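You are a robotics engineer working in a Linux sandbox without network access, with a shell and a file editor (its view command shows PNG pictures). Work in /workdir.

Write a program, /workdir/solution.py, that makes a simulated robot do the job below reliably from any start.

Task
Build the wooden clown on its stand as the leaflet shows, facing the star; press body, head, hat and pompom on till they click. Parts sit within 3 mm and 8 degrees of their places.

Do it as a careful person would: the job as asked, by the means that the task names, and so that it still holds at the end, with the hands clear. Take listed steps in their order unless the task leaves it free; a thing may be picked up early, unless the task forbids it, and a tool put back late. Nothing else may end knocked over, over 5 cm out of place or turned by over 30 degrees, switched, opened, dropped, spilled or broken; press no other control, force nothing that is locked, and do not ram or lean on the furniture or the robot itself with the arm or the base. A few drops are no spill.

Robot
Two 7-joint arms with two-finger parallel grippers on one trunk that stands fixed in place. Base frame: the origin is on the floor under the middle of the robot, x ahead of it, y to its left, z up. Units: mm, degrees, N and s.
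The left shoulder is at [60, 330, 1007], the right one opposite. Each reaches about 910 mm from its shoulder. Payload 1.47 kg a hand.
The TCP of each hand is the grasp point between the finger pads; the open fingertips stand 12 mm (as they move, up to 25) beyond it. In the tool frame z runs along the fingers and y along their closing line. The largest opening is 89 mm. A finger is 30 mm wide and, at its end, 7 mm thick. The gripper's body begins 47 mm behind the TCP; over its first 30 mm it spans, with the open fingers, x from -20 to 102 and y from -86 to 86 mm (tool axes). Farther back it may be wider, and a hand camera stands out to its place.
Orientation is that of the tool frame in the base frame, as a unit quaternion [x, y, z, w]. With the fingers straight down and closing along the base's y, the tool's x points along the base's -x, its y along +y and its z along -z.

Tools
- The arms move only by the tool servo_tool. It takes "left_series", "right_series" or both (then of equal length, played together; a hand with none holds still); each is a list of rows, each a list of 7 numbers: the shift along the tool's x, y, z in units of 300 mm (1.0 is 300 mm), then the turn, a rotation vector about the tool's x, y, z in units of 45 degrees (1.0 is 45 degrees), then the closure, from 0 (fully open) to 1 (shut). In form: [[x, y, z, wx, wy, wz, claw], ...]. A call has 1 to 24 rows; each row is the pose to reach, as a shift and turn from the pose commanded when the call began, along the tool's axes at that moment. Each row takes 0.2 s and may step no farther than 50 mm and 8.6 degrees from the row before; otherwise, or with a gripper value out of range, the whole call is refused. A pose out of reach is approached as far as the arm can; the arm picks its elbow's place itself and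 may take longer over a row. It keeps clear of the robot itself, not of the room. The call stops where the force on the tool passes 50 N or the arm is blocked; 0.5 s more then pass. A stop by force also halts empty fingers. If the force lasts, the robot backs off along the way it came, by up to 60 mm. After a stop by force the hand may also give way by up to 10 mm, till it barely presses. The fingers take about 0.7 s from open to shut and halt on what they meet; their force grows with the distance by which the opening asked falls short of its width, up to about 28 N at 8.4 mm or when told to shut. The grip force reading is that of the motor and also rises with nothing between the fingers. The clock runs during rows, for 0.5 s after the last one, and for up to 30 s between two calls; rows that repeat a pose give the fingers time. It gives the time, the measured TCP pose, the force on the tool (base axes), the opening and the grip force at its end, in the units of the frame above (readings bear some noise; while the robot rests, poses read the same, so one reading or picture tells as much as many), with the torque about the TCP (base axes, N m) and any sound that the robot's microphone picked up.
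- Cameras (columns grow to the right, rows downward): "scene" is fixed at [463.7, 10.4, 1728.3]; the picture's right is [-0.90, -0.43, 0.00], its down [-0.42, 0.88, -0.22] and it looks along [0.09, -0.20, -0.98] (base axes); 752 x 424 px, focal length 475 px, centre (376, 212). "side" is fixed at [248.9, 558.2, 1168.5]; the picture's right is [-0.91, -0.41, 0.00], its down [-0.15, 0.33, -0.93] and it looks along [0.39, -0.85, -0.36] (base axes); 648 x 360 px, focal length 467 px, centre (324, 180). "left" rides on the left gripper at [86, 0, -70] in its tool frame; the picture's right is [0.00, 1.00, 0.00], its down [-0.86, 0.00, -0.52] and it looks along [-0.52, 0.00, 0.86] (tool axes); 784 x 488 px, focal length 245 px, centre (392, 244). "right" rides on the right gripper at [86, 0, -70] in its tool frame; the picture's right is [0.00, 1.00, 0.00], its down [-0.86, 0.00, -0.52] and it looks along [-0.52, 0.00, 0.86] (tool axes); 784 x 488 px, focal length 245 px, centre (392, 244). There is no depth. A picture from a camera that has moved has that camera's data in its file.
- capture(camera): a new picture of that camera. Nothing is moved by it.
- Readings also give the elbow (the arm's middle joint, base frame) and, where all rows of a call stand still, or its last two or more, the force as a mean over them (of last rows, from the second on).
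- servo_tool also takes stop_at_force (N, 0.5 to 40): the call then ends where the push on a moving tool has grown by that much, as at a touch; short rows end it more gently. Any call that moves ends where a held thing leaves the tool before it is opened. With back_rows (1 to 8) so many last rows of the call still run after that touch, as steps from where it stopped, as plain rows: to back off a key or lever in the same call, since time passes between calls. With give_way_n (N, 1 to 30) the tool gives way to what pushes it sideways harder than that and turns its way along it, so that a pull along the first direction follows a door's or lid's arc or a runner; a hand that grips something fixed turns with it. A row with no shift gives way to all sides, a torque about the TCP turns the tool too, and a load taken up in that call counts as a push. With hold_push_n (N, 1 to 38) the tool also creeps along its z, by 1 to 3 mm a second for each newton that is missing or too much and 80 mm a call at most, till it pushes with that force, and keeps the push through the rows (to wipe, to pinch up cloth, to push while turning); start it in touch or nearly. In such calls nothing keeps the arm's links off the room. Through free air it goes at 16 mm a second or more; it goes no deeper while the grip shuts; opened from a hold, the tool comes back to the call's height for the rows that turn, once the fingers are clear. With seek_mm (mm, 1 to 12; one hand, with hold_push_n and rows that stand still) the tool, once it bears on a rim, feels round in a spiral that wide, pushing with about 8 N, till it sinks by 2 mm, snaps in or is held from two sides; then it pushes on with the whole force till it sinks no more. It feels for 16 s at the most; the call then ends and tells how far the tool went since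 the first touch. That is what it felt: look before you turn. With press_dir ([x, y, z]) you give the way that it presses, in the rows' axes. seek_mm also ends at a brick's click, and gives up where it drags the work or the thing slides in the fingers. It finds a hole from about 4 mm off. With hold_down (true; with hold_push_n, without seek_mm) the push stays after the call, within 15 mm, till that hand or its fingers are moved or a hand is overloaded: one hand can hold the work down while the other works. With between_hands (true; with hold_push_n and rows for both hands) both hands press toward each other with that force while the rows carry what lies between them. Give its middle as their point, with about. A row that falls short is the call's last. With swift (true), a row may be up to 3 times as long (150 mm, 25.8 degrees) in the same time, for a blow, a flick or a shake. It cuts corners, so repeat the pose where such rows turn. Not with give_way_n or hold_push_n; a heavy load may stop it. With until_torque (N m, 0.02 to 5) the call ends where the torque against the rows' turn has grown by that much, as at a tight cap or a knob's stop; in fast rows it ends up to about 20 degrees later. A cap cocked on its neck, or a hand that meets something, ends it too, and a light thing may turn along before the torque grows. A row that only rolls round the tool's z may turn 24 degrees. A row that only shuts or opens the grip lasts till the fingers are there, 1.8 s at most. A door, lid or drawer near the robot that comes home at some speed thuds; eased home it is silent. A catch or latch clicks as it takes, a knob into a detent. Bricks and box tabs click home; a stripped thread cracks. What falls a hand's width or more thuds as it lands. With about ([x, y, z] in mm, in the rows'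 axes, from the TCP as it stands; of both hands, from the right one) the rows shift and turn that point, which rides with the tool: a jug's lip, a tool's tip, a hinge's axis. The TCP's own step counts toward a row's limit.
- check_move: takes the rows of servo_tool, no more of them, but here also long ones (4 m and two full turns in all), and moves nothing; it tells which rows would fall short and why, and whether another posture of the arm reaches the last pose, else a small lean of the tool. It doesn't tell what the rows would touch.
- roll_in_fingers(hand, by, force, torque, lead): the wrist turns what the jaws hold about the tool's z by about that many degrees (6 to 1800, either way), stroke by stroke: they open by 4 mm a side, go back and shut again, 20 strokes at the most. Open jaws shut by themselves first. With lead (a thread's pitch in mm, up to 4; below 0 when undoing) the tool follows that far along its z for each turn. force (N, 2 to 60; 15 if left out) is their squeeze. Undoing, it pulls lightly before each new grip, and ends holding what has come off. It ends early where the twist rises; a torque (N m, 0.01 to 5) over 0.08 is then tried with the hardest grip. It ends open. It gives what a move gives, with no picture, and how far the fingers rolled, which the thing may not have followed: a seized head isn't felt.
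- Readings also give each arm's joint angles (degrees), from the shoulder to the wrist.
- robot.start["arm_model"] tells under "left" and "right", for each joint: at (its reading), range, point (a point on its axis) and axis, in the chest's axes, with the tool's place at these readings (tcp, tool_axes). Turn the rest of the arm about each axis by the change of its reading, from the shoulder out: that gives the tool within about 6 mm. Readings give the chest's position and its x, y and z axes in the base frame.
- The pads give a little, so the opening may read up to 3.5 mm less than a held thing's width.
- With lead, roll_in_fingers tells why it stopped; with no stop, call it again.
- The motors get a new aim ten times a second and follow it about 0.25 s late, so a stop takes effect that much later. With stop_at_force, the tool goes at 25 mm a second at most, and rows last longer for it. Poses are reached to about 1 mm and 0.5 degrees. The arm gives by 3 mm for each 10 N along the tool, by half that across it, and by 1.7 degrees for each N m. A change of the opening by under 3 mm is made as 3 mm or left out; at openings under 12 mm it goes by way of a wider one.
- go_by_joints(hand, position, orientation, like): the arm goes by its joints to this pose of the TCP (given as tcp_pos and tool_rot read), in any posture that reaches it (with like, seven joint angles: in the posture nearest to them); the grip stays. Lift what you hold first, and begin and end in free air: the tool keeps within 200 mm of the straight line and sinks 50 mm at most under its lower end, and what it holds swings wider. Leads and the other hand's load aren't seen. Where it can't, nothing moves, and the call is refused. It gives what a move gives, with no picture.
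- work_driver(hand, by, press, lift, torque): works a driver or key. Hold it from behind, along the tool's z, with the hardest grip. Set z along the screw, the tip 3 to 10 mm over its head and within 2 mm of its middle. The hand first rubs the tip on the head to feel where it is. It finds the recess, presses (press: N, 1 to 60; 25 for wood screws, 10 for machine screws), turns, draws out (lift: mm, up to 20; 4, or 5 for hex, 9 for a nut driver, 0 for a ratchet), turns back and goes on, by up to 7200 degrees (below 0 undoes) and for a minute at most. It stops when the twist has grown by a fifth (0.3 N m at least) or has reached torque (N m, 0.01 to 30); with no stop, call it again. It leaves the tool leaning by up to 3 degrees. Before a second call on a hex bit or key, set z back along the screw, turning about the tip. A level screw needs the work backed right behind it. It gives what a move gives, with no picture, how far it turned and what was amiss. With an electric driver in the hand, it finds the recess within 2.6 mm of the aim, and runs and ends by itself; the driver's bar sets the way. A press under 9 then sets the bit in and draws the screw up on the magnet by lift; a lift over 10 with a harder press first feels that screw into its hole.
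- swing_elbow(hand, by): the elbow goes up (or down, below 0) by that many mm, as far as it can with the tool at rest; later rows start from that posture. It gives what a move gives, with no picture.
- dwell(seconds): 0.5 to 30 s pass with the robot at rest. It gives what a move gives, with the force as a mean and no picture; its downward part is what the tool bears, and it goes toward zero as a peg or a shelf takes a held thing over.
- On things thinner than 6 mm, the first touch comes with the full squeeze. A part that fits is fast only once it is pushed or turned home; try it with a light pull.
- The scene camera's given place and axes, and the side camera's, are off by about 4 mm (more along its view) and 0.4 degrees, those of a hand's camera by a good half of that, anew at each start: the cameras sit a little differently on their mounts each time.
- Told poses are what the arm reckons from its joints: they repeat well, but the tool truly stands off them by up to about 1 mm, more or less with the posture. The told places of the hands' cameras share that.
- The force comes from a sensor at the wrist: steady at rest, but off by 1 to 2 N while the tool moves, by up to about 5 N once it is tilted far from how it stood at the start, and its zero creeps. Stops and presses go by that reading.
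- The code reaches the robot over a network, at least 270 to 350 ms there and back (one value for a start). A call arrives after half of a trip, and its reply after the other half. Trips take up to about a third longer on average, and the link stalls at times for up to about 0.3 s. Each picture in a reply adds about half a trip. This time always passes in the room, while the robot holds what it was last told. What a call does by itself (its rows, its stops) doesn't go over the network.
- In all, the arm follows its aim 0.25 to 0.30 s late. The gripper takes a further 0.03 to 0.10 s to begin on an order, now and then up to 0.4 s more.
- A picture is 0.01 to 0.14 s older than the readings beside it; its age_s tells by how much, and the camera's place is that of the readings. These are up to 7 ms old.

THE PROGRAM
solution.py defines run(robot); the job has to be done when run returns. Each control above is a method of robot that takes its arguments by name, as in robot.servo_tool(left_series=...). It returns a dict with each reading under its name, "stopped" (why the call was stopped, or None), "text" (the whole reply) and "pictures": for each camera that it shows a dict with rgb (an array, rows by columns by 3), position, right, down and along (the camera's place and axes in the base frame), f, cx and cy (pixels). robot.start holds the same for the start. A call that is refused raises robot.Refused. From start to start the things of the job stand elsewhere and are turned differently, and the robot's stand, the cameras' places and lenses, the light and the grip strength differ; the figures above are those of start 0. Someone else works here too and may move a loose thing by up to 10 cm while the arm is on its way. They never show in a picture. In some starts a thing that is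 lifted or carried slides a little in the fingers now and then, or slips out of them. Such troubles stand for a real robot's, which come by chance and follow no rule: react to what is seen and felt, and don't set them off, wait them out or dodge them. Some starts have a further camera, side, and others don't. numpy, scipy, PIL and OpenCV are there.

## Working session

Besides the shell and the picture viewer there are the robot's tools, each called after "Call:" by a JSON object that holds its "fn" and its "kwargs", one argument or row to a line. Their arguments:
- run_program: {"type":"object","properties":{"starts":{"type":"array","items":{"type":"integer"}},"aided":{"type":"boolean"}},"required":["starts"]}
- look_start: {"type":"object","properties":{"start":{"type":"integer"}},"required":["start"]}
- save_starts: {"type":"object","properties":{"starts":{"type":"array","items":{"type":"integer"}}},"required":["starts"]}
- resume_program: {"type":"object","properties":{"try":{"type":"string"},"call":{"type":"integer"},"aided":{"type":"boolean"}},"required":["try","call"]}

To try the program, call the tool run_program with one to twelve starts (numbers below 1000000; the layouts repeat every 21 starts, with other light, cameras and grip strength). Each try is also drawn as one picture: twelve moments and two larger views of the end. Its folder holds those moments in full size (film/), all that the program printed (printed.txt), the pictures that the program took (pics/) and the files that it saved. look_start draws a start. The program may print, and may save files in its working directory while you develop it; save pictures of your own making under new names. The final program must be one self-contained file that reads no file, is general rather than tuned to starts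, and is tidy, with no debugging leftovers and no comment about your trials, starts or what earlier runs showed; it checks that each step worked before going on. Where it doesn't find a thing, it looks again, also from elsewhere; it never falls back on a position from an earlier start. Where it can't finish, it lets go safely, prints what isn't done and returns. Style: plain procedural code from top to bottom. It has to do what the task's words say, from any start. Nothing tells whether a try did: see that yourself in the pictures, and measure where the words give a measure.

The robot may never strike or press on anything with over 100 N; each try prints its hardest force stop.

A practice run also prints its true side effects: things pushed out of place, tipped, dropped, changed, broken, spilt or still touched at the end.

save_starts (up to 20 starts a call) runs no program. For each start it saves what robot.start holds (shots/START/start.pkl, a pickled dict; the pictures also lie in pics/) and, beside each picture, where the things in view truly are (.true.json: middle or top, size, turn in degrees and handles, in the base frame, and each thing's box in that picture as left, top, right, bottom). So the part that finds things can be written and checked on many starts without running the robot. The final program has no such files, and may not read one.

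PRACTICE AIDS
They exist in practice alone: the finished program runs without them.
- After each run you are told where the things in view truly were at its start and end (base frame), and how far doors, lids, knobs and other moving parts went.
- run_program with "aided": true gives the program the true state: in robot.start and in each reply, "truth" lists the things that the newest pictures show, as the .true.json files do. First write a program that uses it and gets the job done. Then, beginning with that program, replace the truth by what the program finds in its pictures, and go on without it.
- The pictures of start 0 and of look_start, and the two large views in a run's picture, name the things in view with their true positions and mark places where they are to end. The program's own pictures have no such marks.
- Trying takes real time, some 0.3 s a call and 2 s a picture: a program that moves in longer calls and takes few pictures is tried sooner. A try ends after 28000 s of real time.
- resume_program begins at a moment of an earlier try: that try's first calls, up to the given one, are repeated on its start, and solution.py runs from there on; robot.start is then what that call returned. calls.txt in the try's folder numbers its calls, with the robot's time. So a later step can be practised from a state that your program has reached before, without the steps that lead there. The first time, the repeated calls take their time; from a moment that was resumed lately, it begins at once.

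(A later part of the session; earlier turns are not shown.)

```bash
cd /workdir && grep -h -B3 STOPPED runs/014_start*/log.txt | sed -E 's/  +/ /g' | cut -c1-330 | head -70
```

```text
[951|120] refused left [ 28.2 52.6 31.8 115.1 -67.1 -37.6 -6.6] [ 37.5 54.2 35.1 113.3 -75.4 -33.7 -14.7] other [ 29.5 19. -6.8 111.3 -61.6 39.8 102.9] it found no way there; nothing moved
[956|120] glide left [ 109.9 -281. 845.5] err [45.2 3.6 0.9] F [0.5 0.1 0. ] w 88.7 
[956|120] hop left [ 64.7 -284.6 844.6] q [ 37. 54. 35. 113. -75. -34. -15.] dq [-3. -1. -2. 1. 3. -2. 2.] None
[956|120] STOPPED left hand out of reach, approached as far as the arm can: row 5 (row 5: the arm would meet the robot's body; short by 22.0 mm and 4.0 degrees) | left joints allow a turn about the tool's z of: [0.0, 0.0] [ 109.9 -281. 845.5] [ 64.7 -284.6 844.6]
--
[759|101] refused left [ 82.6 26.1 -13.3 112.7 -7.3 16.7 6. ] [ 95.8 26.5 -21.2 113.4 2.7 15.8 0.4] other [ -5.8 43.5 12.4 81.4 43.1 60.5 -110. ] it found no way there; nothing moved
[762|101] glide left [ 248.3 -274.9 857.3] err [18.7 5.3 -2. ] F [ 0.8 0.6 -0.3] w 88.9 
[762|101] hop left [ 229.6 -280.2 859.3] q [ 96. 27. -21. 113. 3. 16. 0.] dq [-10. -1. 8. -1. -11. 1. 8.] None
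[762|101] STOPPED left hand out of reach, approached as far as the arm can: row 3 (row 3: the arm would meet the other arm; short by 20.0 mm and 1.0 degrees) | left joints allow a turn about the tool's z of: [210.0, -30.0] [ 248.3 -274.9 857.3] [ 229.6 -280.2 859.3]
--
[388|67] refused left [119.8 93. -82.3 127.6 -7. -12.1 7.3] [120.6 80.5 -89.9 128.9 -13.5 -11.4 -0.7] other [ 19.7 49.5 -0.1 62.4 1.3 69.4 124.3] it found no way there; nothing moved
[394|67] glide left [546. -66.1 954.7] err [ -0.2 -0.7 -37.7] F [ 3.1 -5.2 2.9] w 88.9 stopped in row 3 (left hand): the arm was blocked (arm near the robot's body); the command
[394|67] hop left [546.2 -65.4 992.4] q [121. 81. -90. 129. -14. -11. -1.] dq [-0. 5. 3. -0. 3. -1. 3.] stopped in row 3 (left hand): the arm was blocked (arm near the robot's body); the commanded pose is now the measured one
[394|67] STOPPED left joints allow a turn about the tool's z of: [260.0, 0.0] | stops so far: 1 | stopped in row 3 (left hand): the arm was blocked (arm near the robot's body); the commanded pose is now the measured one [546. -66.1 954.7] [546.2 -65.4 992.4]
--
[394|68] plan shoe right total 6.2 first 0.0 grips 769 1
[394|68] == shoe mount right tilt 2 width 40.9
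[396|68] hop left [546.2 -65.3 994.2] q [121. 80. -90. 129. -13. -11. -1.] dq [-1. 6. 3. -0. 3. -1. 4.] stopped (left hand): the arm was blocked (arm near the robot's body); the commanded pose is now the measured one
[396|68] STOPPED stops so far: 2 | stopped (left hand): the arm was blocked (arm near the robot's body); the commanded pose is now the measured one [546. -66.1 954.7] [546.2 -65.3 994.2]
--
[396|69] refused left [120.1 85.8 -86.6 128.8 -10.4 -12.2 2.3] [134.2 82.3 -90. 136.6 -11.9 -5.8 0.5] other [ 19.7 49.5 -0.1 62.4 1.3 69.4 124.3] it found no way there; nothing moved
[401|69] glide left [522.3 -67.6 965.2] err [ 43.8 2.8 -19.9] F [ 3.2 -5.5 2.9] w 88.9 
[401|69] hop left [478.5 -70.4 985.1] q [134. 82. -90. 137. -12. -6. 0.] dq [-24. 35. -29. -23. -69. -37. 91.] None
[401|69] STOPPED left hand out of reach, approached as far as the arm can: row 2 (row 2: the arm would meet the robot's body; short by 23.0 mm and 0.0 degrees) | left joints allow a turn about the tool's z of: [260.0, 0.0] | stops so far: 2 [522.3 -67.6 965.2] [478.5 -70.4 985.1]
--
[160|36] refused left [ 33.4 36.2 45.2 123.1 -86.1 7.9 92.2] [ 42. 36.8 45.9 120.7 -95.9 15.9 94.6] other [25.2 33.9 -3.6 94.7 -9.7 33.8 28.7] it found no way there; nothing moved
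[162|36] glide left [ 75.3 -235.1 801.9] err [37.2 8.1 4.1] F [ 0.3 -0.2 0.1] w 88.7 
[162|36] hop left [ 38.1 -243.2 797.8] q [ 42. 37. 46. 121. -96. 16. 95.] dq [-6. -1. -1. 2. 7. -7. -1.] None
[162|36] STOPPED left hand out of reach, approached as far as the arm can: row 1 (row 1: the arm would meet the robot's body; short by 3.0 mm and 1.0 degrees) | left joints allow a turn about the tool's z of: [0.0, 0.0] [ 75.3 -235.1 801.9] [ 38.1 -243.2 797.8]
--
[624|81] refused left [ 6.3 11.3 75.7 136.9 -44.6 18.8 50.6] [ 19.5 8.4 76.3 133.2 -49.7 22.1 59.4] other [ 41.9 31.6 -17.6 104.4 -61.4 29. 103. ] it found no way there; nothing moved
[627|81] glide left [ 71.5 -186.8 899. ] err [ 60.1 11.3 -16.6] F [ 0.7 -0.1 0.1] w 88.7 
[627|81] hop left [ 11.4 -198.1 915.6] q [ 20. 8. 76. 133. -50. 22. 59.] dq [-9. 0. 1. 3. 5. -3. -7.] None
[627|81] STOPPED left hand out of reach, approached as far as the arm can: row 3 (row 3: the arm would meet the other arm; short by 19.0 mm and 2.0 degrees) | left joints allow a turn about the tool's z of: [0.0, -30.0] [ 71.5 -186.8 899. ] [ 11.4 -198.1 915.6]
--
[708|82] refused left [-15.6 19.6 105.5 139.9 -52.4 29.1 57.5] [-21.4 25.4 114.3 140.2 -52.3 36.1 57.3] other [ 41.9 31.7 -17.6 104.4 -61.4 29. 103. ] it found no way there; nothing moved
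[710|82] glide left [ 64.6 -150.7 909.7] err [ 5.4 -11.8 -23. ] F [ 0.3 -0.3 0.1] w 88.7 
[710|82] hop left [ 59.2 -138.9 932.7] q [-21. 25. 114. 140. -52. 36. 57.] dq [ 6. -6. -9. -0. -0. -7. 0.] None
[710|82] STOPPED left hand out of reach, approached as far as the arm can: row 1 (row 1: the arm would meet the other arm; short by 13.0 mm and 0.0 degrees) | left joints allow a turn about the tool's z of: [0.0, -130.0] [ 64.6 -150.7 909.7] [ 59.2 -138.9 932.7]
--
[710|83] refused left [-15.6 19.6 105.5 139.9 -52.4 29.1 57.5] [-21.4 25.4 114.3 140.2 -52.3 36.1 57.3] other [ 41.9 31.7 -17.6 104.4 -61.4 29. 103. ] it found no way there; nothing moved
[712|83] glide left [ 64.6 -150.7 909.7] err [ 5.4 -11.8 -23. ] F [ 0.6 -0.2 0.1] w 88.7 
[712|83] hop left [ 59.2 -138.9 932.7] q [-21. 25. 114. 140. -52. 36. 57.] dq [ 6. -6. -9. -0. -0. -7. 0.] None
[712|83] STOPPED left hand out of reach, approached as far as the arm can: row 1 (row 1: the arm would meet the other arm; short by 13.0 mm and 0.0 degrees) | left joints allow a turn about the tool's z of: [0.0, -130.0] [ 64.6 -150.7 909.7] [ 59.2 -138.9 932.7]
--
[712|83] refused left [-15.6 19.6 105.5 139.9 -52.4 29.1 57.5] [-21.4 25.4 114.3 140.2 -52.3 36.1 57.3] other [ 41.9 31.7 -17.6 104.4 -61.4 29. 103. ] it found no way there; nothing moved
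[714|83] glide left [ 64.6 -150.7 909.7] err [ 5.4 -11.8 -23. ] F [ 0.6 -0.3 0.1] w 88.7 
[714|83] hop left [ 59.2 -138.9 932.7] q [-21. 25. 114. 140. -52. 36. 57.] dq [ 6. -6. -9. -0. -0. -7. 0.] None
[714|83] STOPPED left hand out of reach, approached as far as the arm can: row 1 (row 1: the arm would meet the other arm; short by 13.0 mm and 0.0 degrees) | left joints allow a turn about the tool's z of: [0.0, -130.0] [ 64.6 -150.7 909.7] [ 59.2 -138.9 932.7]
--
[714|84] refused left [-15.6 19.6 105.5 139.9 -52.4 29.1 57.5] [-21.4 25.4 114.3 140.2 -52.3 36.1 57.3] other [ 41.9 31.7 -17.6 104.4 -61.4 29. 103. ] it found no way there; nothing moved
[716|84] glide left [ 64.6 -150.7 909.7] err [ 5.4 -11.8 -23. ] F [ 0.5 -0.2 0.2] w 88.7 
[716|84] hop left [ 59.2 -138.9 932.7] q [-21. 25. 114. 140. -52. 36. 57.] dq [ 6. -6. -9. -0. -0. -7. 0.] None
[716|84] STOPPED left hand out of reach, approached as far as the arm can: row 1 (row 1: the arm would meet the other arm; short by 13.0 mm and 0.0 degrees) | left joints allow a turn about the tool's z of: [0.0, -130.0] [ 64.6 -150.7 909.7] [ 59.2 -138.9 932.7]
--
[716|84] refused left [-15.6 19.6 105.5 139.9 -52.4 29.1 57.5] [-21.4 25.4 114.3 140.2 -52.3 36.1 57.3] other [ 41.9 31.7 -17.6 104.4 -61.4 29. 103. ] it found no way there; nothing moved
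[718|84] glide left [ 64.6 -150.7 909.7] err [ 5.4 -11.8 -23. ] F [ 0.5 -0.3 0.1] w 88.7 
[718|84] hop left [ 59.2 -138.9 932.7] q [-21. 25. 114. 140. -52. 36. 57.] dq [ 6. -6. -9. -0. -0. -7. 0.] None
[718|84] STOPPED left hand out of reach, approached as far as the arm can: row 1 (row 1: the arm would meet the other arm; short by 13.0 mm and 0.0 degrees) | left joints allow a turn about the tool's z of: [0.0, -130.0] [ 64.6 -150.7 909.7] [ 59.2 -138.9 932.7]
--
[718|85] refused left [-15.6 19.6 105.5 139.9 -52.4 29.1 57.5] [-21.4 25.4 114.3 140.2 -52.3 36.1 57.3] other [ 41.9 31.7 -17.6 104.4 -61.4 29. 103. ] it found no way there; nothing moved
[720|85] glide left [ 64.6 -150.7 909.7] err [ 5.4 -11.8 -23. ] F [ 0.5 -0.3 0. ] w 88.7 
[720|85] hop left [ 59.2 -138.9 932.7] q [-21. 25. 114. 140. -52. 36. 57.] dq [ 6. -6. -9. -0. -0. -7. 0.] None
[720|85] STOPPED left hand out of reach, approached as far as the arm can: row 1 (row 1: the arm would meet the other arm; short by 13.0 mm and 0.0 degrees) | left joints allow a turn about the tool's z of: [0.0, -130.0] [ 64.6 -150.7 909.7] [ 59.2 -138.9 932.7]
--
[720|85] refused left [-15.6 19.6 105.5 139.9 -52.4 29.1 57.5] [-21.4 25.4 114.3 140.2 -52.3 36.1 57.3] other [ 41.9 31.7 -17.6 104.4 -61.4 29. 103. ] it found no way there; nothing moved
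[722|85] glide left [ 64.5 -150.7 909.7] err [ 5.3 -11.8 -23. ] F [ 0.5 -0.2 0.1] w 88.7 
[722|85] hop left [ 59.2 -138.9 932.7] q [-21. 25. 114. 140. -52. 36. 57.] dq [ 6. -6. -9. -0. -0. -7. 0.] None
[722|85] STOPPED left hand out of reach, approached as far as the arm can: row 1 (row 1: the arm would meet the other arm; short by 13.0 mm and 0.0 degrees) | left joints allow a turn about the tool's z of: [0.0, -130.0] [ 64.5 -150.7 909.7] [ 59.2 -138.9 932.7]
--
```

```bash
cd /workdir && cat src/e_survey.py
```

```text
# ---------------------------------------------------------------- survey

SURVEY_VIEWS = {       # TCP, azimuth, tilt and roll: varied enough to calibrate the cameras
    'right': [((560, -340, 905), 0, 25, 0), ((620, -300, 905), 0, 8, -75), ((710, -330, 905), -5, 40, 0),
              ((620, -190, 905), 5, 68, 0), ((700, -120, 905), 18, 35, 0), ((580, -170, 905), 0, 8, 75)],
    'left': [((560, 190, 905), -5, 25, 0), ((620, 150, 905), -10, 8, -75), ((710, 160, 905), -10, 40, 0),
             ((610, 40, 905), -15, 68, 0), ((700, -10, 905), -25, 35, 0), ((570, 20, 905), -20, 8, 75)]}
PARKING = {'right': frame((400, -330, 1090), aim(5, 20)), 'left': frame((420, 380, 1080), aim(0, 20))}


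def park(hand):
    """Takes an empty hand out of the way, after the other one if that hems it in; a load stays over the table."""
    arm, other = ARMS[hand], ARMS[OTHER[hand]]
    if arm['load'] is None and np.abs(arm['joints'] - arm['parked']).max() > 15:
        try:
            travel(hand, arm['parked'])
        except NoWay:
            aside = inverse(OTHER[hand], frame((560, other['pivots'][0][1], 950), other['pose'][:3, :3]), other['joints'])
            travel(OTHER[hand], other['parked'] if other['load'] is None else aside[0][0])
            travel(hand, arm['parked'])


def measure_room(pictures):
    """Finds the table's front edge, the wall at its right and the foot of the leaflets."""
    xs, ys = np.arange(400, 920, 2.0), np.arange(-800, 300, 2.0)
    spots = np.stack(np.broadcast_arrays(xs[:, None], ys, ROOM['top']), -1)
    votes, views = 0, 1e-9
    for picture in pictures:
        index, seen = index_at(picture, spots)
        weight = seen / project(picture, spots)[1] ** 2
        votes, views = votes + weight * MODELS['colours'][index, TABLE], views + weight
    table = cv2.morphologyEx((votes / views > 0.5).astype(np.uint8), cv2.MORPH_OPEN, np.ones((7, 7)))
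    count, labels, sizes, _ = cv2.connectedComponentsWithStats(table)
    table = labels == 1 + sizes[1:, cv2.CC_STAT_AREA].argmax() if count > 1 else table
    wide = np.flatnonzero(table.sum(0) > 50)
    if len(wide) < 120:
        return
    ends = xs[::-1][table[::-1].argmax(0)] * table.any(0)
    foot = np.percentile(ends[wide[50:]], 30)
    ROOM.update(wall=ys[wide[0]] - 2, front=np.median(xs[table[:, wide].argmax(0)]) - 8,
                leaflet=(ys, np.maximum(foot, cv2.erode(ends[None], np.ones((1, 21)))[0])))


def measure_clutter(pictures):
    """Fills with points the space over the table that no picture shows to be empty or taken by a known thing."""
    cells = np.moveaxis(np.mgrid[ROOM['front'] + 15:850:4, ROOM['wall'] + 15:400:4, 4:120:4], 0, -1) + ROOM['top'] * UP
    empty, views = 0, 0
    for picture in pictures:
        known = ~uncovered(picture, bodies_in(picture, THINGS)[2:])
        plain = (MODELS['colours'][picture['index'], TABLE] > 0.5) | (cv2.dilate(np.uint8(known), np.ones((4, 4))) > 0)
        free, seen = index_at(dict(picture, index=plain), cells)
        eye = picture['pose'][:3, 3]
        behind = eye + (cells - eye) * ((eye[2] - ROOM['top']) / np.maximum(eye[2] - cells[..., 2:], 1))
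        seen &= free | ((behind[..., 0] > ROOM['front'] + 12) & (room_gap(behind + 10 * UP) > 7))
        empty, views = empty + (free & seen), views + seen
    full = empty < 0.15 * views + 0.5 * (views < 6)
    full[..., 0] = ndimage.binary_opening(full[..., 0] & (views[..., 0] > 1), np.ones((2, 2)))
    for level in range(1, full.shape[2]):
        below = full[..., level - 1]
        full[..., level] &= below | ndimage.binary_dilation(below) & (views[..., level] > 2)
    ROOM['clutter'] = cells[full & ~ndimage.binary_erosion(full, border_value=1)]


def vantages(hand, target, ideal, spread, apart, coming, count=700):
    """Free postures from which a hand's camera looks at a spot about along a direction; the eye's places; costs."""
    ways = unit(unit(ideal) + RNG.normal(0, 0.22 * spread, (count, 3)))
    sights = unit(np.c_[RNG.uniform(-0.35, 0.35, count), RNG.uniform(-0.45, 0.05, count), np.ones(count)])
    squared = from_vector(unit(np.cross(sights, UP)) * angle_between(sights, UP)[:, None])
    axes = aim(heading(ways), angle_between(ways, -UP), RNG.uniform(-180, 180, count)) @ squared
    eyes = target - ways * RNG.uniform(105, 150 + 50 * spread, (count, 1))
    poses = frame(eyes, axes) @ invert(CAMERA_MOUNT)
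    joints, reached = inverse(hand, poses)
    heights = room_gap(apply(poses, hand_points(FULL_OPENING)[::25])).min(1)
    costs = (angle_between(ways, ideal) / 25 + length(target - eyes) / 50 + np.maximum(0, 55 - heights) / 30
             + np.abs(joints - ARMS[hand]['joints']).max(1) / 120 + 2 * strain(joints))
    for picture in apart:
        costs += np.maximum(0, 65 - angle_between(ways, target - picture['pose'][:3, 3])) / 12
    order, obstacles, free = np.argsort(costs), all_obstacles(), []
    order = order[(reached & (heights > 18))[order]]
    while len(order) and len(free) < 25:
        batch, order = order[:40], order[40:]
        for posture in [None, *coming]:
            batch = batch[free_gaps(hand, joints[batch], obstacles, posture) > 18] if len(batch) else batch
        free += list(batch)
    return joints[free], eyes[free], costs[free]


def watch(hand, target, ideal, things, apart, coming=()):
    """Takes a picture that shows a spot and some things well, and not as other pictures do.

    The place stays free when the other arm takes some coming postures.
    """
    other = ARMS[OTHER[hand]]
    marks = [apply(thing['pose'], MODELS[thing['kind']]['points']) for thing in things] + [target[None]]
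    marks = np.concatenate([points[np.argsort(length(points - target))[:200:10]] for points in marks])
    bodies = [(hand_pieces(other['opening']), other['pose'])] + [
        (MODELS[thing['kind']]['core'], thing['pose']) for thing in known_things(*things)
        if length(centre_of(thing) - target) < 150]
    found = [vantages(hand, target, ideal, spread, apart, coming) for spread in (1, 3)]
    joints, eyes, costs = map(np.concatenate, zip(*found))
    costs += [4 * (first_hits(eye, marks - eye, bodies)[0] < 0.97).mean() for eye in eyes]
    for i in np.argsort(costs)[:8]:
        try:
            travel(hand, joints[i])
        except NoWay:
            continue
        log('watch', hand, 'cost %.1f of %d' % (costs[i], len(costs)), 'range %.0f slope %.0f' % (length(eyes[i] - target), angle_between(target - eyes[i], -UP)))  # DEV
        return snapshot(hand)
    raise NoWay('the %s hand finds no place to look from' % hand)


def sweep(hands):
    """Pictures of the whole table from high up."""
    pictures = []
    for hand in hands:
        park(OTHER[hand])
        for position, azimuth, tilt, roll in SURVEY_VIEWS[hand]:
            for rise in (0, 50, 100):
                pose = frame(np.maximum(position, (0, ROOM['wall'] + 175, 0)) + rise * UP, aim(azimuth, tilt, roll))
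                joints, reached = inverse(hand, pose)
                if reached[0] and free_gaps(hand, joints, all_obstacles())[0] > 10:
                    travel(hand, joints[0])
                    pictures.append(snapshot(hand))
                    break
        park(hand)
    return pictures


def take_stock(pictures):
    """Looks for everything; what is not found for certain counts as lost."""
    for thorough in (False, True):
        for kind in SEARCH_ORDER:
            if sum(thing['kind'] == kind for thing in THINGS) < SEARCH_ORDER.count(kind):
                thing = look_for(pictures, kind, THINGS, seeds=12 if thorough else 4)
                if thing and thing['score'] > SURE[kind] - 0.2 * thorough:
                    THINGS.append(thing)


def survey(start):
    """Looks the table over with both hands: calibrates their cameras, measures the room and finds the things."""
    ROOM.update(top=740.0, front=490.0, wall=-480.0, leaflet=([0], [845.0]),
                clutter=np.mgrid[490:850:25, -600:400:25, 860:861].reshape(3, -1).T)
    scene = picture_from(start['pictures']['scene'])
    develop(scene, table_colour([scene]))
    measure_room([scene])
    for hand in HANDS:
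        ARMS[hand]['parked'] = inverse(hand, PARKING[hand])[0][0]
    park(HANDS[1])
    pictures = sweep(HANDS)
    study(pictures)


def study(pictures):
    for hand in HANDS:
        ARMS[hand]['table'] = table_colour([picture for picture in pictures if picture['hand'] == hand])
    for picture in pictures:
        develop(picture, ARMS[picture['hand']]['table'])
    fit(pictures, [], [], reaches=(16, 10, 6, 3, 2), calibrate=True)
    measure_room(pictures)
    take_stock(pictures)
    marks = [thing for thing in THINGS if thing['kind'] in ('stand', 'bead', 'hat', 'shoe', 'body')]
    fit(pictures, marks, [leeway_at_rest(thing) for thing in marks], [thing for thing in THINGS if all(
        thing is not mark for mark in marks)], (3, 2, 2), calibrate=True)
    measure_clutter(pictures)
    for kind in SEARCH_ORDER[1:]:
        if sum(thing['kind'] == kind for thing in THINGS) < SEARCH_ORDER.count(kind):
            THINGS.append(dict(kind=kind, pose=None, lost=True, score=0))
    log('room', ROOM['front'], ROOM['wall'], ROOM['leaflet'][1].min(), 'clutter', len(ROOM['clutter']), 'found', len(known_things()), ' '.join('%s %.2f' % (t['kind'], t['score']) for t in THINGS))  # DEV
```

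```bash
cd /workdir && ./lg 014_start0 2 925 960 | cut -c1-200
```

```text
[925|114] glide right [ 549.6 -410.6 802.8] err [ 0. -0.2 -0.4] F [-0.2 0.2 0. ] w 52.4 
[925|114] picture p130 right ruff pick
[925|114] rival score 0.77 support 0.45 against 0.87 0.53 <err [-0.3 -0.8 4.5] tilt 8/0 yaw 0>
[925|114] rival score 0.76 support 0.44 against 0.87 0.53 <err [-0.5 -0.5 8.6] tilt 14/0 yaw 0>
[925|114] hold ruff 1 support 0.53 of 116 score 0.87 shift [ 0.2 -0.1 -0.7] turn [-0.1 -0. -0.1] <err [-0.4 -1.2 0.2] tilt 0/0 yaw 0> 
[925|114] == ruff mount right tilt 45 width 53.0
[926|114] hop right [ 549.5 -410.6 842.9] q [ 11. 38. -8. 90. -27. 86. 142.] dq [ 0. 0. -0. 0. 0. -0. -0.] None
[928|114] hop right [ 654.5 -175.6 958.6] q [ 30. 15. -7. 110. -57. 43. 97.] dq [-1. 0. 1. -0. -0. 0. -0.] None
[930|114] hop right [ 654.5 -175.6 918.6] q [ 30. 19. -8. 111. -61. 39. 103.] dq [-1. 0. 1. -0. -0. 0. 0.] None
[931|114] picture p131 right ruff mount
[931|114] still there? stand support 0.76 of 21 moved [-0.2 -1.5 0. ] [0. 0. 0.2] <err [ 0.3 -2.1 0.1] tilt 0/0 yaw -0>
[934|115] hop left [ 399.3 380. 1136.6] q [ -8. -41. -2. 131. 2. 71. -10.] dq [ 0. -0. 0. -0. -0. 0. 0.] None
[936|115] hop left [ 664.9 260.7 1025.4] q [ -1. 2. 6. 125. -21. 9. 7.] dq [-1. 0. 1. -0. -1. 0. 1.] None
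[939|115] hop left [587. -25.5 863.8] q [ 6. 46. 14. 119. -43. -54. 23.] dq [-1. 0. 1. 0. 1. 0. -1.] None
[940|115] hop left [618.3 -73.1 845. ] q [ 10. 54. 16. 106. -41. -48. 24.] dq [-1. 0. 2. 0. 0. 1. -1.] None
[942|115] watch left cost 4.4 of 32 range 174 slope 69
[942|115] picture p132 left ruff mount
[948|120] hop left [586.6 -26.3 864.4] q [ 5. 46. 16. 120. -43. -53. 22.] dq [-0. -0. 0. 0. 0. 0. -0.] None
[948|120] refused left [ 4.9 46.2 15.9 119.7 -42.7 -52.9 21.7] [ 37.5 54.2 35.1 113.3 -75.4 -33.7 -14.7] other [ 29.5 19.1 -6.8 111.3 -61.6 39.8 102.8] it found no way there; nothing moved
[949|120] hop left [ 345.6 -225.4 847.2] q [ 21. 50. 26. 116. -59. -43. 4.] dq [-1. 0. 1. 0. 1. 1. -1.] None
[949|120] refused left [ 20.6 50.3 26.5 116.8 -58.5 -42.7 2.6] [ 37.5 54.2 35.1 113.3 -75.4 -33.7 -14.7] other [ 29.5 19. -6.8 111.3 -61.6 39.8 102.9] it found no way there; nothing moved
[951|120] hop left [ 204.2 -272.4 845.1] q [ 29. 52. 31. 115. -67. -38. -6.] dq [-1. 0. 1. 0. -0. 1. -1.] None
[951|120] refused left [ 28.2 52.6 31.8 115.1 -67.1 -37.6 -6.6] [ 37.5 54.2 35.1 113.3 -75.4 -33.7 -14.7] other [ 29.5 19. -6.8 111.3 -61.6 39.8 102.9] it found no way there; nothing moved
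[956|120] glide left [ 109.9 -281. 845.5] err [45.2 3.6 0.9] F [0.5 0.1 0. ] w 88.7 
[956|120] hop left [ 64.7 -284.6 844.6] q [ 37. 54. 35. 113. -75. -34. -15.] dq [-3. -1. -2. 1. 3. -2. 2.] None
[956|120] STOPPED left hand out of reach, approached as far as the arm can: row 5 (row 5: the arm would meet the robot's body; short by 22.0 mm and 4.0 degrees) | left joints allow a turn about the to
[956|120] SETBACK the left arm was stopped on its way
[956|120] plan ruff right total 0.0 first 0.0 grips 105 1
[956|120] == ruff mount right tilt 45 width 53.0
[958|120] hop left [ 136.6 -233.3 869.4] q [ 27. 46. 33. 122. -79. -39. -7.] dq [-0. -0. 0. 0. 0. 0. -0.] None
[960|120] hop left [391.8 -96. 803.6] q [ 24. 25. 15. 133. -57. -13. -0.] dq [-2. 0. 2. -0. -0. 0. -0.] None
```

```bash
cd /workdir && ls runs/014_start0/film runs/014_start3/film; ./lg 014_start3 0; cat dev.py
```

```text
runs/014_start0/film:
00_0s.png
01_50s.png
02_85s.png
03_176s.png
04_255s.png
05_401s.png
06_556s.png
07_806s.png
08_948s.png
09_1171s.png
10_1369s.png
11_1662s.png

runs/014_start3/film:
00_0s.png
01_38s.png
02_87s.png
03_159s.png
04_232s.png
05_324s.png
06_500s.png
07_685s.png
08_860s.png
09_1014s.png
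10_1248s.png
11_1384s.png
[94|35] SETBACK no hand can grip the shoe where it is
[94|35] SETBACK no hand can grip the shoe where it is
[94|35] SETBACK no hand can grip the shoe where it is
[94|36] == shoe pick right tilt 0 
[138|36] == shoe mount right tilt 0 
[183|40] SEAT shoe side 0.6 height 1.0 tilt 1.0 spin -1.0 None TRUE [-15. -10. 21.] tilt 0 yaw 1
[183|41] SETBACK no hand can grip the shoe where it is
[183|49] == shoe pick right tilt 35 
[223|50] SETBACK the shoe has slid in the fingers
[223|56] == shoe set down right tilt 36 
[245|58] == shoe pick right tilt 0 
[266|58] == shoe mount right tilt 0 
[303|62] SETBACK the shoe missed its peg
[303|63] == shoe mount right tilt 2 
[388|66] SETBACK the left arm does not arrive
[388|67] == shoe mount right tilt 2 
[394|67] STOPPED left joints allow a turn about the tool's z of: [260.0, 0.0] | stops so far: 1 | stopped in row 3 (left hand): the arm was blocked (arm near the robot's 
[394|67] SETBACK the left arm was stopped on its way
[394|68] == shoe mount right tilt 2 
[396|68] STOPPED stops so far: 2 | stopped (left hand): the arm was blocked (arm near the robot's body); the commanded pose is now the measured one [546. -66.1 954.7] [54
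[396|68] SETBACK the left arm was stopped on its way
[396|69] == shoe mount right tilt 2 
[401|69] STOPPED left hand out of reach, approached as far as the arm can: row 2 (row 2: the arm would meet the robot's body; short by 23.0 mm and 0.0 degrees) | left joi
[401|69] SETBACK the left arm was stopped on its way
[401|70] == shoe mount right tilt 2 
[467|76] SEAT shoe side 0.8 height 1.2 tilt 1.1 spin 0.3 None TRUE [ 16. -10. 21.] tilt 0 yaw 1
[467|79] == frill pick right tilt 60 
[496|80] == frill mount right tilt 60 
[551|85] SEAT frill side 0.6 height 0.3 tilt 0.7 spin 0.0 None TRUE [15. 1. 31.] tilt 0 yaw -60
[551|86] == frill pick right tilt 15 
[577|86] == frill mount right tilt 15 
[625|91] SEAT frill side 0.7 height -0.3 tilt 0.3 spin 0.0 None TRUE [-15. 1. 31.] tilt 0 yaw -44
[625|93] == bead pick right tilt 30 
[653|94] == bead mount right tilt 30 
[695|99] SEAT bead side 0.4 height -0.1 tilt 0.8 spin 0.0 None TRUE [15. 1. 47.] tilt 0 yaw -82
[695|100] == bead pick right tilt 15 
[717|101] == bead mount right tilt 15 
[758|105] SEAT bead side 0.6 height -0.0 tilt 0.6 spin 0.0 None TRUE [-15. 0. 47.] tilt 0 yaw 156
[758|118] == body pick right tilt 60 
[802|119] == body pass left tilt 30 
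[819|122] SETBACK the body has slid in the fingers
[819|131] == body pass left tilt 30 
[866|135] == body mount left tilt 30 
[926|139] HEARD snap
[926|139] pressed F [ 1.6 -1.1 14.6] moved [ 0.1 0.6 -1. ] asked [ -3.4 1.7 -17.6] CLICK
[931|139] SEAT body side 0.4 height 1.0 tilt 0.3 spin -0.1 None TRUE [ 0. 0. 97.] tilt 0 yaw -1
[958|147] == arm pick left tilt 4 
[981|147] SETBACK the arm has slid in the fingers
[981|150] == arm pass right tilt 132 
[1004|154] SETBACK the arm has slid in the fingers
[1004|157] == arm pass right tilt 46 
[1045|161] == arm mount right tilt 46 
[1101|166] SEAT arm side 0.4 height -1.1 tilt 2.0 spin -0.4 None TRUE [ 38. -0. 100.] tilt 6 yaw 0
[1128|171] == arm pick right tilt 11 
[1151|171] SETBACK the arm has slid in the fingers
[1151|174] == arm pass left tilt 50 
[1185|178] == arm mount left tilt 50 
[1236|183] SEAT arm side 0.2 height -1.1 tilt 3.1 spin -2.7 None TRUE [-37. 1. 100.] tilt 5 yaw 178
[1236|184] == ruff pick right tilt 45 
[1262|185] == ruff mount right tilt 45 
[1316|191] SEAT ruff side 0.3 height 0.9 tilt 1.0 spin 0.0 None TRUE [ 1. 1. 117.] tilt 1 yaw -167
[1347|210] == head pick right tilt 11 
[1377|210] SETBACK the head is not where it was
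import sys,glob,json,pickle,time,os
for m in sorted(glob.glob('/workdir/src/*.py')): exec(compile(open(m).read(),m,'exec'))
from PIL import Image
DEV['out']=sys.stdout
np.set_printoptions(precision=2,suppress=True,linewidth=220)
KIND={'doll stand':'stand','clown shoe':'shoe','ankle frill':'frill','striped leg bead':'bead','clown body':'body','clown arm':'arm','neck ruff':'ruff','clown head':'head','yarn hair ring':'hair','clown hat':'hat','pompom':'pompom','wooden balloon':'balloon'}
build_models(); build_colour_table(); ROOM['top']=740.
def sheet(ims,cols,out='/tmp/a.png'):
    h,w=ims[0].shape[:2]
    W=np.zeros((h*((len(ims)+cols-1)//cols),w*cols,3),np.uint8)
    for k,i in enumerate(ims): W[(k//cols)*h:(k//cols+1)*h,(k%cols)*w:(k%cols+1)*w]=i
    Image.fromarray(W).save(out)
def show(pic,things,around=(),half=None,size=360,ctr=None,label=''):
    P=centre_of(things[0]) if ctr is None else ctr
    half=half or MODELS[things[0]['kind']]['radius']*1.25+3
    uv,d=project(pic,P); r=half*pic['f']/d; k=size/2/r
    A=np.array([[1/k,0,uv[0]-r-.5+.5/k],[0,1/k,uv[1]-r-.5+.5/k]])
    im=np.clip(cv2.warpAffine(pic['rgb']*[1.05,1.15,1.2],A,(size,size),flags=cv2.INTER_CUBIC|cv2.WARP_INVERSE_MAP),0,255).astype(np.uint8)
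    for t in things:
        line=outline(pic,MODELS[t['kind']]['pieces'],t['pose'],bodies_in(pic,[o for o in [*things,*around] if o is not t]))
        if line is None: continue
        off,fitn=find_edges(pic,line,2)
        for p,n,o,f in zip(line['pixels'],line['normals'],off*line['coarse'],fitn):
            a=(p-uv+r)*k; b=(p+n*o-uv+r)*k
            cv2.circle(im,(int(a[0]),int(a[1])),1,(255,0,255),-1)
            if f>0.12: cv2.line(im,(int(a[0]),int(a[1])),(int(b[0]),int(b[1])),(0,255,0),1)
    if label: cv2.putText(im,label,(3,14),0,0.45,(0,0,0),3); cv2.putText(im,label,(3,14),0,0.45,(255,255,255),1)
    return im
def classes(pic):
    pal=np.array([(90,120,140),(255,255,255),(20,20,20),(255,0,0),(0,60,255),(255,255,0),(200,130,60),(0,220,100)],float)
    P=MODELS['colours'][pic['index']]
    im=P@pal+(1-P.sum(2,keepdims=True))*[255,0,255]
    im[~pic['clear']]*=0.6
    return im.clip(0,255).astype(np.uint8)
def oldpic(f,h='right',corr=None,table=None):
    c=json.load(open(f.replace('.png','.json')))
    T=frame(c['position'],Rotation.from_matrix(np.array([c['right'],c['down'],c['along']]).T).as_matrix())
    hands=[]
    for k in HANDS:
        tool=T@invert(CAMERA_MOUNT) if k==h else frame(c[k+'_tcp_pos'],Rotation.from_quat(c[k+'_tool_rot']).as_matrix())
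        hands.append((hand_pieces(c[k+'_width'])[:10 if k==h else 99],tool))
    p=dict(raw=np.array(Image.open(f).convert('RGB')),pose=T if corr is None else T@corr,f=c['f'],centre=np.array([c['cx'],c['cy']],float),hand=h,hands=hands,doubt=0.4,truth=c.get('truth',[]),name=f)
    develop(p,table_colour([p]) if table is None else table)
    return p
def loadpic(f,table=None):
    s=pickle.load(open(f.replace('.png','.pkl'),'rb'))
    p=dict(raw=np.array(Image.open(f.replace('.pkl','.png')).convert('RGB')),told=s['told'],pose=s['pose'],f=s['f'],centre=s['centre'],hand=s['hand'],doubt=0.4,truth=s['truth'],name=f,state=s,
      hands=[(hand_pieces(s['arms'][h]['opening'])[:10 if h==s['hand'] else None],s['arms'][h]['pose']) for h in HANDS])
    if table is None: table=s['arms'][s['hand']]['table']
    if table is not None: develop(p,table)
    return p
def loadsurvey(run,cal=True):
    n=int(run.split('start')[-1])%21
    load_arms(pickle.load(open(f'/workdir/shots/{n%20}/start.pkl','rb')))
    ps=[loadpic(f) for f in sorted(glob.glob(f'/workdir/runs/{run}/p0*.png'))[:12]]
    ROOM.update(top=740.0, front=490.0, wall=-480.0, leaflet=([0],[845.0]), clutter=np.zeros((0, 3)))
    for h in HANDS: ARMS[h]['table']=table_colour([p for p in ps if p['hand']==h])
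    for p in ps: develop(p,ARMS[p['hand']]['table'])
    for h in HANDS: ARMS[h]['mount']=np.eye(4)
    for p in ps: p['pose']=p['told']
    if cal:
        fit(ps,[],[],reaches=(16,10,6,3,2),calibrate=True)
        measure_room(ps)
    truth={}
    for p in ps:
        for t in p['truth'] or []: truth[(t['name'],tuple(t['centre']))]=t
    return ps,[dict(t,kind=KIND[t['name']]) for t in truth.values() if t['name'] in KIND]
RUNS=['007_start2','007_start13','008_start7','008_start8','008_start10','008_start11','008_start14']
def mvec(h): return np.r_[ARMS[h]['mount'][:3,3],to_vector(ARMS[h]['mount'][:3,:3])]
def truepose(t,sign=1):
    R=turn('ZX',t['yaw'],sign*t['tilt']); k=t['kind']
    return frame(np.array(t['centre'])-R@MODELS[k]['box'],R)
def load12(run,pat):
    ps=[]
    for f in sorted(glob.glob(f'/workdir/runs/{run}_start12/{pat}.png')):
        p=oldpic(f,table=TABLE12); p['told']=p['pose']; p['pose']=p['told']@ARMS['right']['mount']
        p['truth']=[dict(t,kind=KIND[t['name']]) for t in p['truth'] if t['name'] in KIND]
        ps.append(p)
    return ps
def init12():
    global TABLE12
    load_arms(pickle.load(open('/workdir/shots/12/start.pkl','rb')))
    TABLE12=table_colour([oldpic(f) for f in glob.glob('/workdir/runs/004_start12/*_0.png')])
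    ps=load12('004','*_0')[:8]
    fit(ps,[],[],reaches=(16,10,6,3,2),calibrate=True)
def loadclose(run):
    """survey + close pictures, things from truth; returns list of scenes (pictures, thing, around)"""
    ps,tr=loadsurvey(run)
    things=[dict(kind=t['kind'],pose=truepose(t),truth=t) for t in tr]
    for f in sorted(glob.glob(f'/workdir/runs/{run}/p0*.png'))[12:]:
        p=loadpic(f); p['pose']=p['told']@ARMS[p['hand']]['mount']; ps.append(p)
    for t in things:
        t['pics']=[p for p in ps if any(x['name']==t['truth']['name'] and x['centre']==t['truth']['centre'] for x in p['truth']) and within(p,project(p,centre_of(t))[0],10) and project(p,centre_of(t))[1]<230]
        t['pics'].sort(key=lambda p:(p['state']['tag']!=t['kind'],project(p,centre_of(t))[1]))
    return ps,things
def boxc(t): return apply(t['pose'],MODELS[t['kind']]['box'][None])[0]
def restore(run,name):
    """state at a picture"""
    n=int(run.split('start')[-1])%21
    load_arms(pickle.load(open(f'/workdir/shots/{n%20}/start.pkl','rb')))
    s=pickle.load(open(f'/workdir/runs/{run}/{name}.pkl','rb'))
    ROOM.update(s['room'],clutter=np.zeros((0,3))); THINGS[:]=[dict(t) for t in s['things']]
    for h in HANDS:
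        ARMS[h].update({k:v for k,v in s['arms'][h].items() if v is not None}); ARMS[h]['parked']=inverse(h,PARKING[h])[0][0]
        ARMS[h]['load']=None if s['loads'][h] is None else THINGS[s['loads'][h]]
        ARMS[h].setdefault('width',ARMS[h]['opening'])
    DEV['truth']=s['truth']
    return s
def pics(run,*ns): return [loadpic(f'/workdir/runs/{run}/p{n:03d}.png') for n in ns]
```

View /workdir/runs/014_start4/film.png

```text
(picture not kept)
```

```bash
cd /workdir && ./lg 014_start4 0 | head -42 | cut -c1-120; echo; ./lg 014_start5 0 | cut -c1-120 | head -50
```

```text
[90|32] == shoe pick right tilt 19 
[135|32] == shoe mount right tilt 19 
[162|36] STOPPED left hand out of reach, approached as far as the arm can: row 1 (row 1: the arm would meet the robot's 
[162|36] SETBACK the left arm was stopped on its way
[162|36] == shoe mount right tilt 20 
[220|41] SEAT shoe side 0.8 height 0.7 tilt 0.8 spin 2.1 None TRUE [ 14.5 -10.1 21. ] tilt 0 yaw 0
[220|42] == shoe pick right tilt 0 
[248|43] == shoe mount right tilt 0 
[278|46] SETBACK the shoe has slid in the fingers
[278|47] == shoe mount right tilt 1 
[336|54] SEAT shoe side 0.8 height 0.8 tilt 2.2 spin 15.7 sits askew TRUE [-12.8 -9.9 21. ] tilt 0 yaw 16
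[367|55] SEAT shoe side 1.0 height -0.0 tilt 0.8 spin 16.9 sits askew TRUE [-12.8 -9.9 21. ] tilt 0 yaw 16
[412|58] SEAT shoe side 0.7 height 0.2 tilt 1.3 spin 0.8 None TRUE [-14.9 -9.9 21. ] tilt 0 yaw 0
[412|60] == frill pick right tilt 15 
[437|61] == frill mount right tilt 15 
[482|65] SEAT frill side 0.5 height -0.4 tilt 0.5 spin 0.0 None TRUE [-15.1 -0.1 31. ] tilt 0 yaw -101
[482|68] == frill pick right tilt 60 
[514|68] == frill mount right tilt 60 
[564|74] SEAT frill side 0.7 height 2.0 tilt 16.8 spin 0.0 None TRUE [15. 1.1 31. ] tilt 0 yaw -94
[564|76] == bead pick right tilt 45 
[593|77] == bead mount right tilt 45 
[627|81] STOPPED left hand out of reach, approached as far as the arm can: row 3 (row 3: the arm would meet the other ar
[627|81] SETBACK the left arm was stopped on its way
[627|81] == bead mount right tilt 45 
[708|82] SETBACK the left arm does not arrive
[708|82] == bead mount right tilt 45 
[710|82] STOPPED left hand out of reach, approached as far as the arm can: row 1 (row 1: the arm would meet the other ar
[710|82] SETBACK the left arm was stopped on its way
[710|83] == bead mount right tilt 45 
[712|83] STOPPED left hand out of reach, approached as far as the arm can: row 1 (row 1: the arm would meet the other ar
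[712|83] SETBACK the left arm was stopped on its way
[712|83] == bead mount right tilt 45 
[714|83] STOPPED left hand out of reach, approached as far as the arm can: row 1 (row 1: the arm would meet the other ar
[714|83] SETBACK the left arm was stopped on its way
[714|83] == bead mount right tilt 45 
[716|84] STOPPED left hand out of reach, approached as far as the arm can: row 1 (row 1: the arm would meet the other ar
[716|84] SETBACK the left arm was stopped on its way
[716|84] == bead mount right tilt 45 
[718|84] STOPPED left hand out of reach, approached as far as the arm can: row 1 (row 1: the arm would meet the other ar
[718|84] SETBACK the left arm was stopped on its way
[718|85] == bead mount right tilt 45 
[720|85] STOPPED left hand out of reach, approached as far as the arm can: row 1 (row 1: the arm would meet the other ar

[94|34] == shoe pick right tilt 0 
[143|35] == shoe mount right tilt 0 
[195|39] SEAT shoe side 0.8 height 0.7 tilt 0.8 spin -0.1 None TRUE [-15.1 -10.5 21. ] tilt 0 yaw 0
[195|40] == shoe pick right tilt 15 
[228|40] == shoe mount right tilt 15 
[278|44] SEAT shoe side 0.1 height 0.5 tilt 1.0 spin 1.0 None TRUE [15.5 -9.8 21. ] tilt 0 yaw 1
[278|48] == frill pick right tilt 60 
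[306|48] == frill mount right tilt 60 
[350|52] SEAT frill side 0.6 height -0.3 tilt 1.2 spin 0.0 None TRUE [15.3 0.3 31. ] tilt 0 yaw -110
[350|53] == frill pick right tilt 60 
[372|53] == frill mount right tilt 60 
[415|59] SEAT frill side 0.2 height -0.4 tilt 0.2 spin 0.0 None TRUE [-14.3 -0.5 31. ] tilt 0 yaw -102
[415|61] == bead pick right tilt 30 
[445|62] == bead mount right tilt 30 
[491|68] SEAT bead side 0.3 height -0.1 tilt 0.8 spin 0.0 None TRUE [-15.1 0.6 47. ] tilt 0 yaw 15
[491|70] == bead pick right tilt 30 
[513|70] == bead mount right tilt 30 
[558|76] SEAT bead side 0.4 height -0.2 tilt 0.5 spin 0.0 None TRUE [15.3 0.3 47. ] tilt 0 yaw 146
[558|87] == body pick right tilt 15 
[598|87] == body pass left tilt 15 
[624|91] == body mount left tilt 15 
[686|95] HEARD snap
[686|95] pressed F [-1.9 0.9 18.5] moved [ 0.3 0.1 -1.2] asked [ -3.5 2.5 -19.8] CLICK
[690|96] SEAT body side 0.2 height 0.5 tilt 0.3 spin 0.2 None TRUE [ 0. 0. 97.] tilt 0 yaw 0
[717|99] SETBACK no hand can grip the arm where it is
[717|100] SETBACK no hand can grip the arm where it is
[717|101] SETBACK no hand can grip the arm where it is
[741|107] == arm pick left tilt 9 
[763|107] == arm pass right tilt 28 
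[781|110] SETBACK the arm has slid in the fingers
[781|114] == arm pass right tilt 50 
[822|118] == arm mount right tilt 50 
[864|122] SETBACK the arm has slid in the fingers
[864|125] == arm pass left tilt 165 
[908|130] == arm pass right tilt 31 
[948|134] == arm mount right tilt 31 
[1006|140] SEAT arm side 0.4 height -1.1 tilt 3.5 spin -1.5 None TRUE [ 37.5 -0.5 100. ] tilt 6 yaw -2
[1006|141] SETBACK no hand can grip the arm where it is
[1006|142] SETBACK no hand can grip the arm where it is
[1006|143] SETBACK no hand can grip the arm where it is
[1006|144] SETBACK no hand can grip the arm where it is
[1006|145] SETBACK no hand can grip the arm where it is
[1006|146] SETBACK no hand can grip the arm where it is
[1006|147] SETBACK no hand can grip the arm where it is
[1006|148] SETBACK no hand can grip the arm where it is
[1006|150] SETBACK no hand can grip the arm where it is
[1006|151] SETBACK no hand can grip the arm where it is
```

```bash
cd /workdir && ./lg 014_start7 0 600 | cut -c1-130; echo; ./lg 014_start12 0 600 | cut -c1-130
```

```text
[616|85] SEAT bead side 1.0 height 0.0 tilt 0.3 spin 0.0 None TRUE [14.3 -0.4 47. ] tilt 0 yaw 43
[616|86] == body pick right tilt 67 
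[646|86] SETBACK the body has slid in the fingers
[646|87] == body mount right tilt 24 
[703|91] HEARD snap
[703|91] pressed F [-1.6 0.7 13.3] moved [-0.4 0.2 -3.6] asked [ -2.9 -1.1 -15.4] CLICK
[708|91] SEAT body side 0.3 height 1.0 tilt 0.0 spin 1.4 None TRUE [ 0. 0. 97.] tilt 0 yaw 2
[737|98] == arm pick left tilt 4 
[759|98] == arm pass right tilt 90 
[790|103] == arm mount right tilt 90 
[846|107] SETBACK the arm missed its peg
[846|108] == arm mount right tilt 91 
[883|112] SETBACK the arm missed its peg
[883|112] == arm mount right tilt 91 
[954|117] HEARD thud, thud
[956|118] SETBACK the arm missed its peg
[976|120] == arm pick left tilt 40 
[997|120] SETBACK the arm has slid in the fingers
[997|121] == arm mount left tilt 64 
[1032|125] SETBACK the arm has slid in the fingers
[1032|125] == arm mount left tilt 86 
[1074|128] SETBACK the arm has slid in the fingers
[1074|128] == arm mount left tilt 82 
[1129|134] SETBACK the arm missed its peg
[1129|134] == arm mount left tilt 75 
[1170|141] SETBACK the arm has slid in the fingers
[1170|141] == arm mount left tilt 76 
[1236|149] SETBACK the arm missed its peg
[1236|152] == arm pass right tilt 105 
[1274|157] SETBACK the arm has slid in the fingers
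[1274|157] == arm mount left tilt 78 
[1366|164] SETBACK the arm missed its peg
[1385|166] found again arm [ 531.7 -145.3 747.2] score 1.73 <err [ 1.3 -1.4 -1.5] tilt 162/162 yaw 0>
[1404|172] == arm pick left tilt 19 
[1434|172] == arm pass right tilt 30 
[1469|177] == arm mount right tilt 30 
[1510|182] STOPPED left hand out of reach, approached as far as the arm can: row 3 (row 3: the arm would meet the robot's body; sh
[1510|182] SETBACK the left arm was stopped on its way
[1510|182] == arm mount right tilt 30 
[1558|186] STOPPED left joints allow a turn about the tool's z of: [10.0, -200.0] | stops so far: 1 | stopped in row 1 (left hand)
[1558|186] SETBACK the left arm was stopped on its way
[1558|186] == arm mount right tilt 30 
[1614|193] SETBACK the arm missed its peg

[646|88] SEAT bead side 0.2 height -0.1 tilt 0.1 spin 0.0 None TRUE [-15. 0. 47.] tilt 0 yaw -81
[646|94] == body pick right tilt 60 
[685|96] == body set down right tilt 30 
[704|96] == body pick right tilt 45 
[724|97] == body mount right tilt 45 
[762|101] STOPPED left hand out of reach, approached as far as the arm can: row 3 (row 3: the arm would meet the other arm; short 
[762|101] SETBACK the left arm was stopped on its way
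[762|101] == body mount right tilt 45 
[810|106] HEARD snap
[810|106] pressed F [-2.2 -0.7 14.2] moved [ 0.1 -0.3 -1.6] asked [ -2.3 -0.4 -13.2] CLICK
[816|106] SEAT body side 0.3 height 0.6 tilt 0.2 spin -0.3 None TRUE [ 0. 0. 97.] tilt 0 yaw 0
[848|109] == arm pick left tilt 41 
[870|109] == arm mount left tilt 73 
[924|116] SEAT arm side 0.5 height -1.1 tilt 3.1 spin 2.4 None TRUE [ 37. -0. 100.] tilt 6 yaw 1
[956|121] == arm pick right tilt 4 
[976|121] == arm pass left tilt 55 
[993|125] SETBACK the arm has slid in the fingers
[993|128] == arm pass left tilt 36 
[1030|132] SETBACK the arm has slid in the fingers
[1030|132] == arm mount left tilt 57 
[1085|138] SEAT arm side 1.5 height -1.7 tilt 2.2 spin 3.9 sits askew TRUE [-38. 0. 100.] tilt 6 yaw -178
[1114|140] SEAT arm side 0.6 height -1.3 tilt 2.6 spin 1.6 None TRUE [-38. 0. 100.] tilt 6 yaw -178
[1114|141] == ruff pick right tilt 45 
[1134|141] == ruff mount right tilt 45 
[1177|146] SEAT ruff side 0.6 height 0.3 tilt 1.7 spin 0.0 None TRUE [ -1. 0. 117.] tilt 1 yaw 55
[1207|170] == head pick left tilt 48 
[1254|171] == head pass right tilt 45 
[1287|176] == head mount right tilt 45 
[1373|183] pressed F [-0.9 1.1 22.4] moved [ 0.3 1. -6.5] asked [ -3.8 -1.1 -28.6] 
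[1379|183] SEAT head side 1.1 height 1.6 tilt 3.6 spin -47.3 has not clicked TRUE [ -4. -3. 151.] tilt 4 yaw -48
[1413|185] SEAT head side 1.0 height 1.6 tilt 3.4 spin -4.0 has not clicked TRUE [ -4. -3. 151.] tilt 4 yaw -48
[1476|188] SEAT head side 2.0 height 2.0 tilt 3.6 spin -46.8 has not clicked TRUE [ -3. -3. 151.] tilt 4 yaw -47
[1538|190] SEAT head side 1.8 height 2.0 tilt 0.3 spin 0.2 has not clicked TRUE [ -2. -2. 151.] tilt 0 yaw -47
[1606|194] SEAT head side 2.5 height 1.6 tilt 1.5 spin 0.5 has not clicked TRUE [ -1. -3. 151.] tilt 2 yaw -47
[1664|196] SEAT head side 2.9 height 1.7 tilt 2.7 spin -2.9 has not clicked TRUE [ -2. -3. 151.] tilt 3 yaw -47
[1708|197] == hair pick right tilt 45 
[1726|198] == hair mount right tilt 45 
[1779|207] SEAT hair side 1.6 height -0.1 tilt 2.3 spin 0.0 None TRUE [ -0. -1. 165.] tilt 1 yaw -75
[1779|209] == hat pick right tilt 15 
[1823|211] == hat mount right tilt 15 
[1865|215] SETBACK the hat missed its peg
[1865|216] == hat mount right tilt 14 
[1908|220] SETBACK the stand is not where it was
[1933|223] found again stand [ 702.2 -141.8 750.1] score 0.85 <err [ 0.3 0.4 -0.4] tilt 0/0 yaw -0>
[1933|223] == hat mount right tilt 15 
[1986|228] HEARD snap
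[1986|228] pressed F [-1.4 -0.3 4.4] moved [ 0.2 0.1 -1.4] asked [ 0.1 0. -4.4] CLICK
[1991|228] SETBACK the stand is not where it was
[2026|231] found again stand [ 701.5 -140.7 750.1] score 0.81 <err [-0.4 1.4 -0.4] tilt 0/0 yaw -0>
[2047|233] SETBACK the stand is not where it was
[2144|239] found again stand [ 702.3 -141.1 750.1] score 0.95 <err [ 0.4 1. -0.4] tilt 0/0 yaw -0>
[2161|240] SETBACK the stand is not where it was
[2187|243] found again stand [ 701.9 -141.5 750.1] score 0.88 <err [-0. 0.6 -0.4] tilt 0/0 yaw -0>
[2203|244] SETBACK the stand is not where it was
[2233|246] found again stand [ 702.3 -141. 750.1] score 0.83 <err [ 0.3 1.1 -0.4] tilt 0/0 yaw -0>
[2248|248] SETBACK the stand is not where it was
[2352|254] found again stand [ 702.4 -141.1 750.1] score 0.95 <err [ 0.5 1. -0.4] tilt 0/0 yaw -0>
[2370|255] SETBACK the stand is not where it was
[2389|257] found again stand [ 701.9 -140.5 750.1] score 0.83 <err [-0. 1.6 -0.4] tilt 0/0 yaw -0>
[2406|258] SETBACK the stand is not where it was
[2427|261] found again stand [ 701.8 -140.7 750.1] score 0.80 <err [-0.2 1.5 -0.4] tilt 0/0 yaw -0>
[2445|262] SETBACK the stand is not where it was
[2543|269] found again stand [ 702.3 -141.1 750.1] score 0.94 <err [ 0.4 1. -0.4] tilt 0/0 yaw -0>
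[2559|270] SETBACK the stand is not where it was
```

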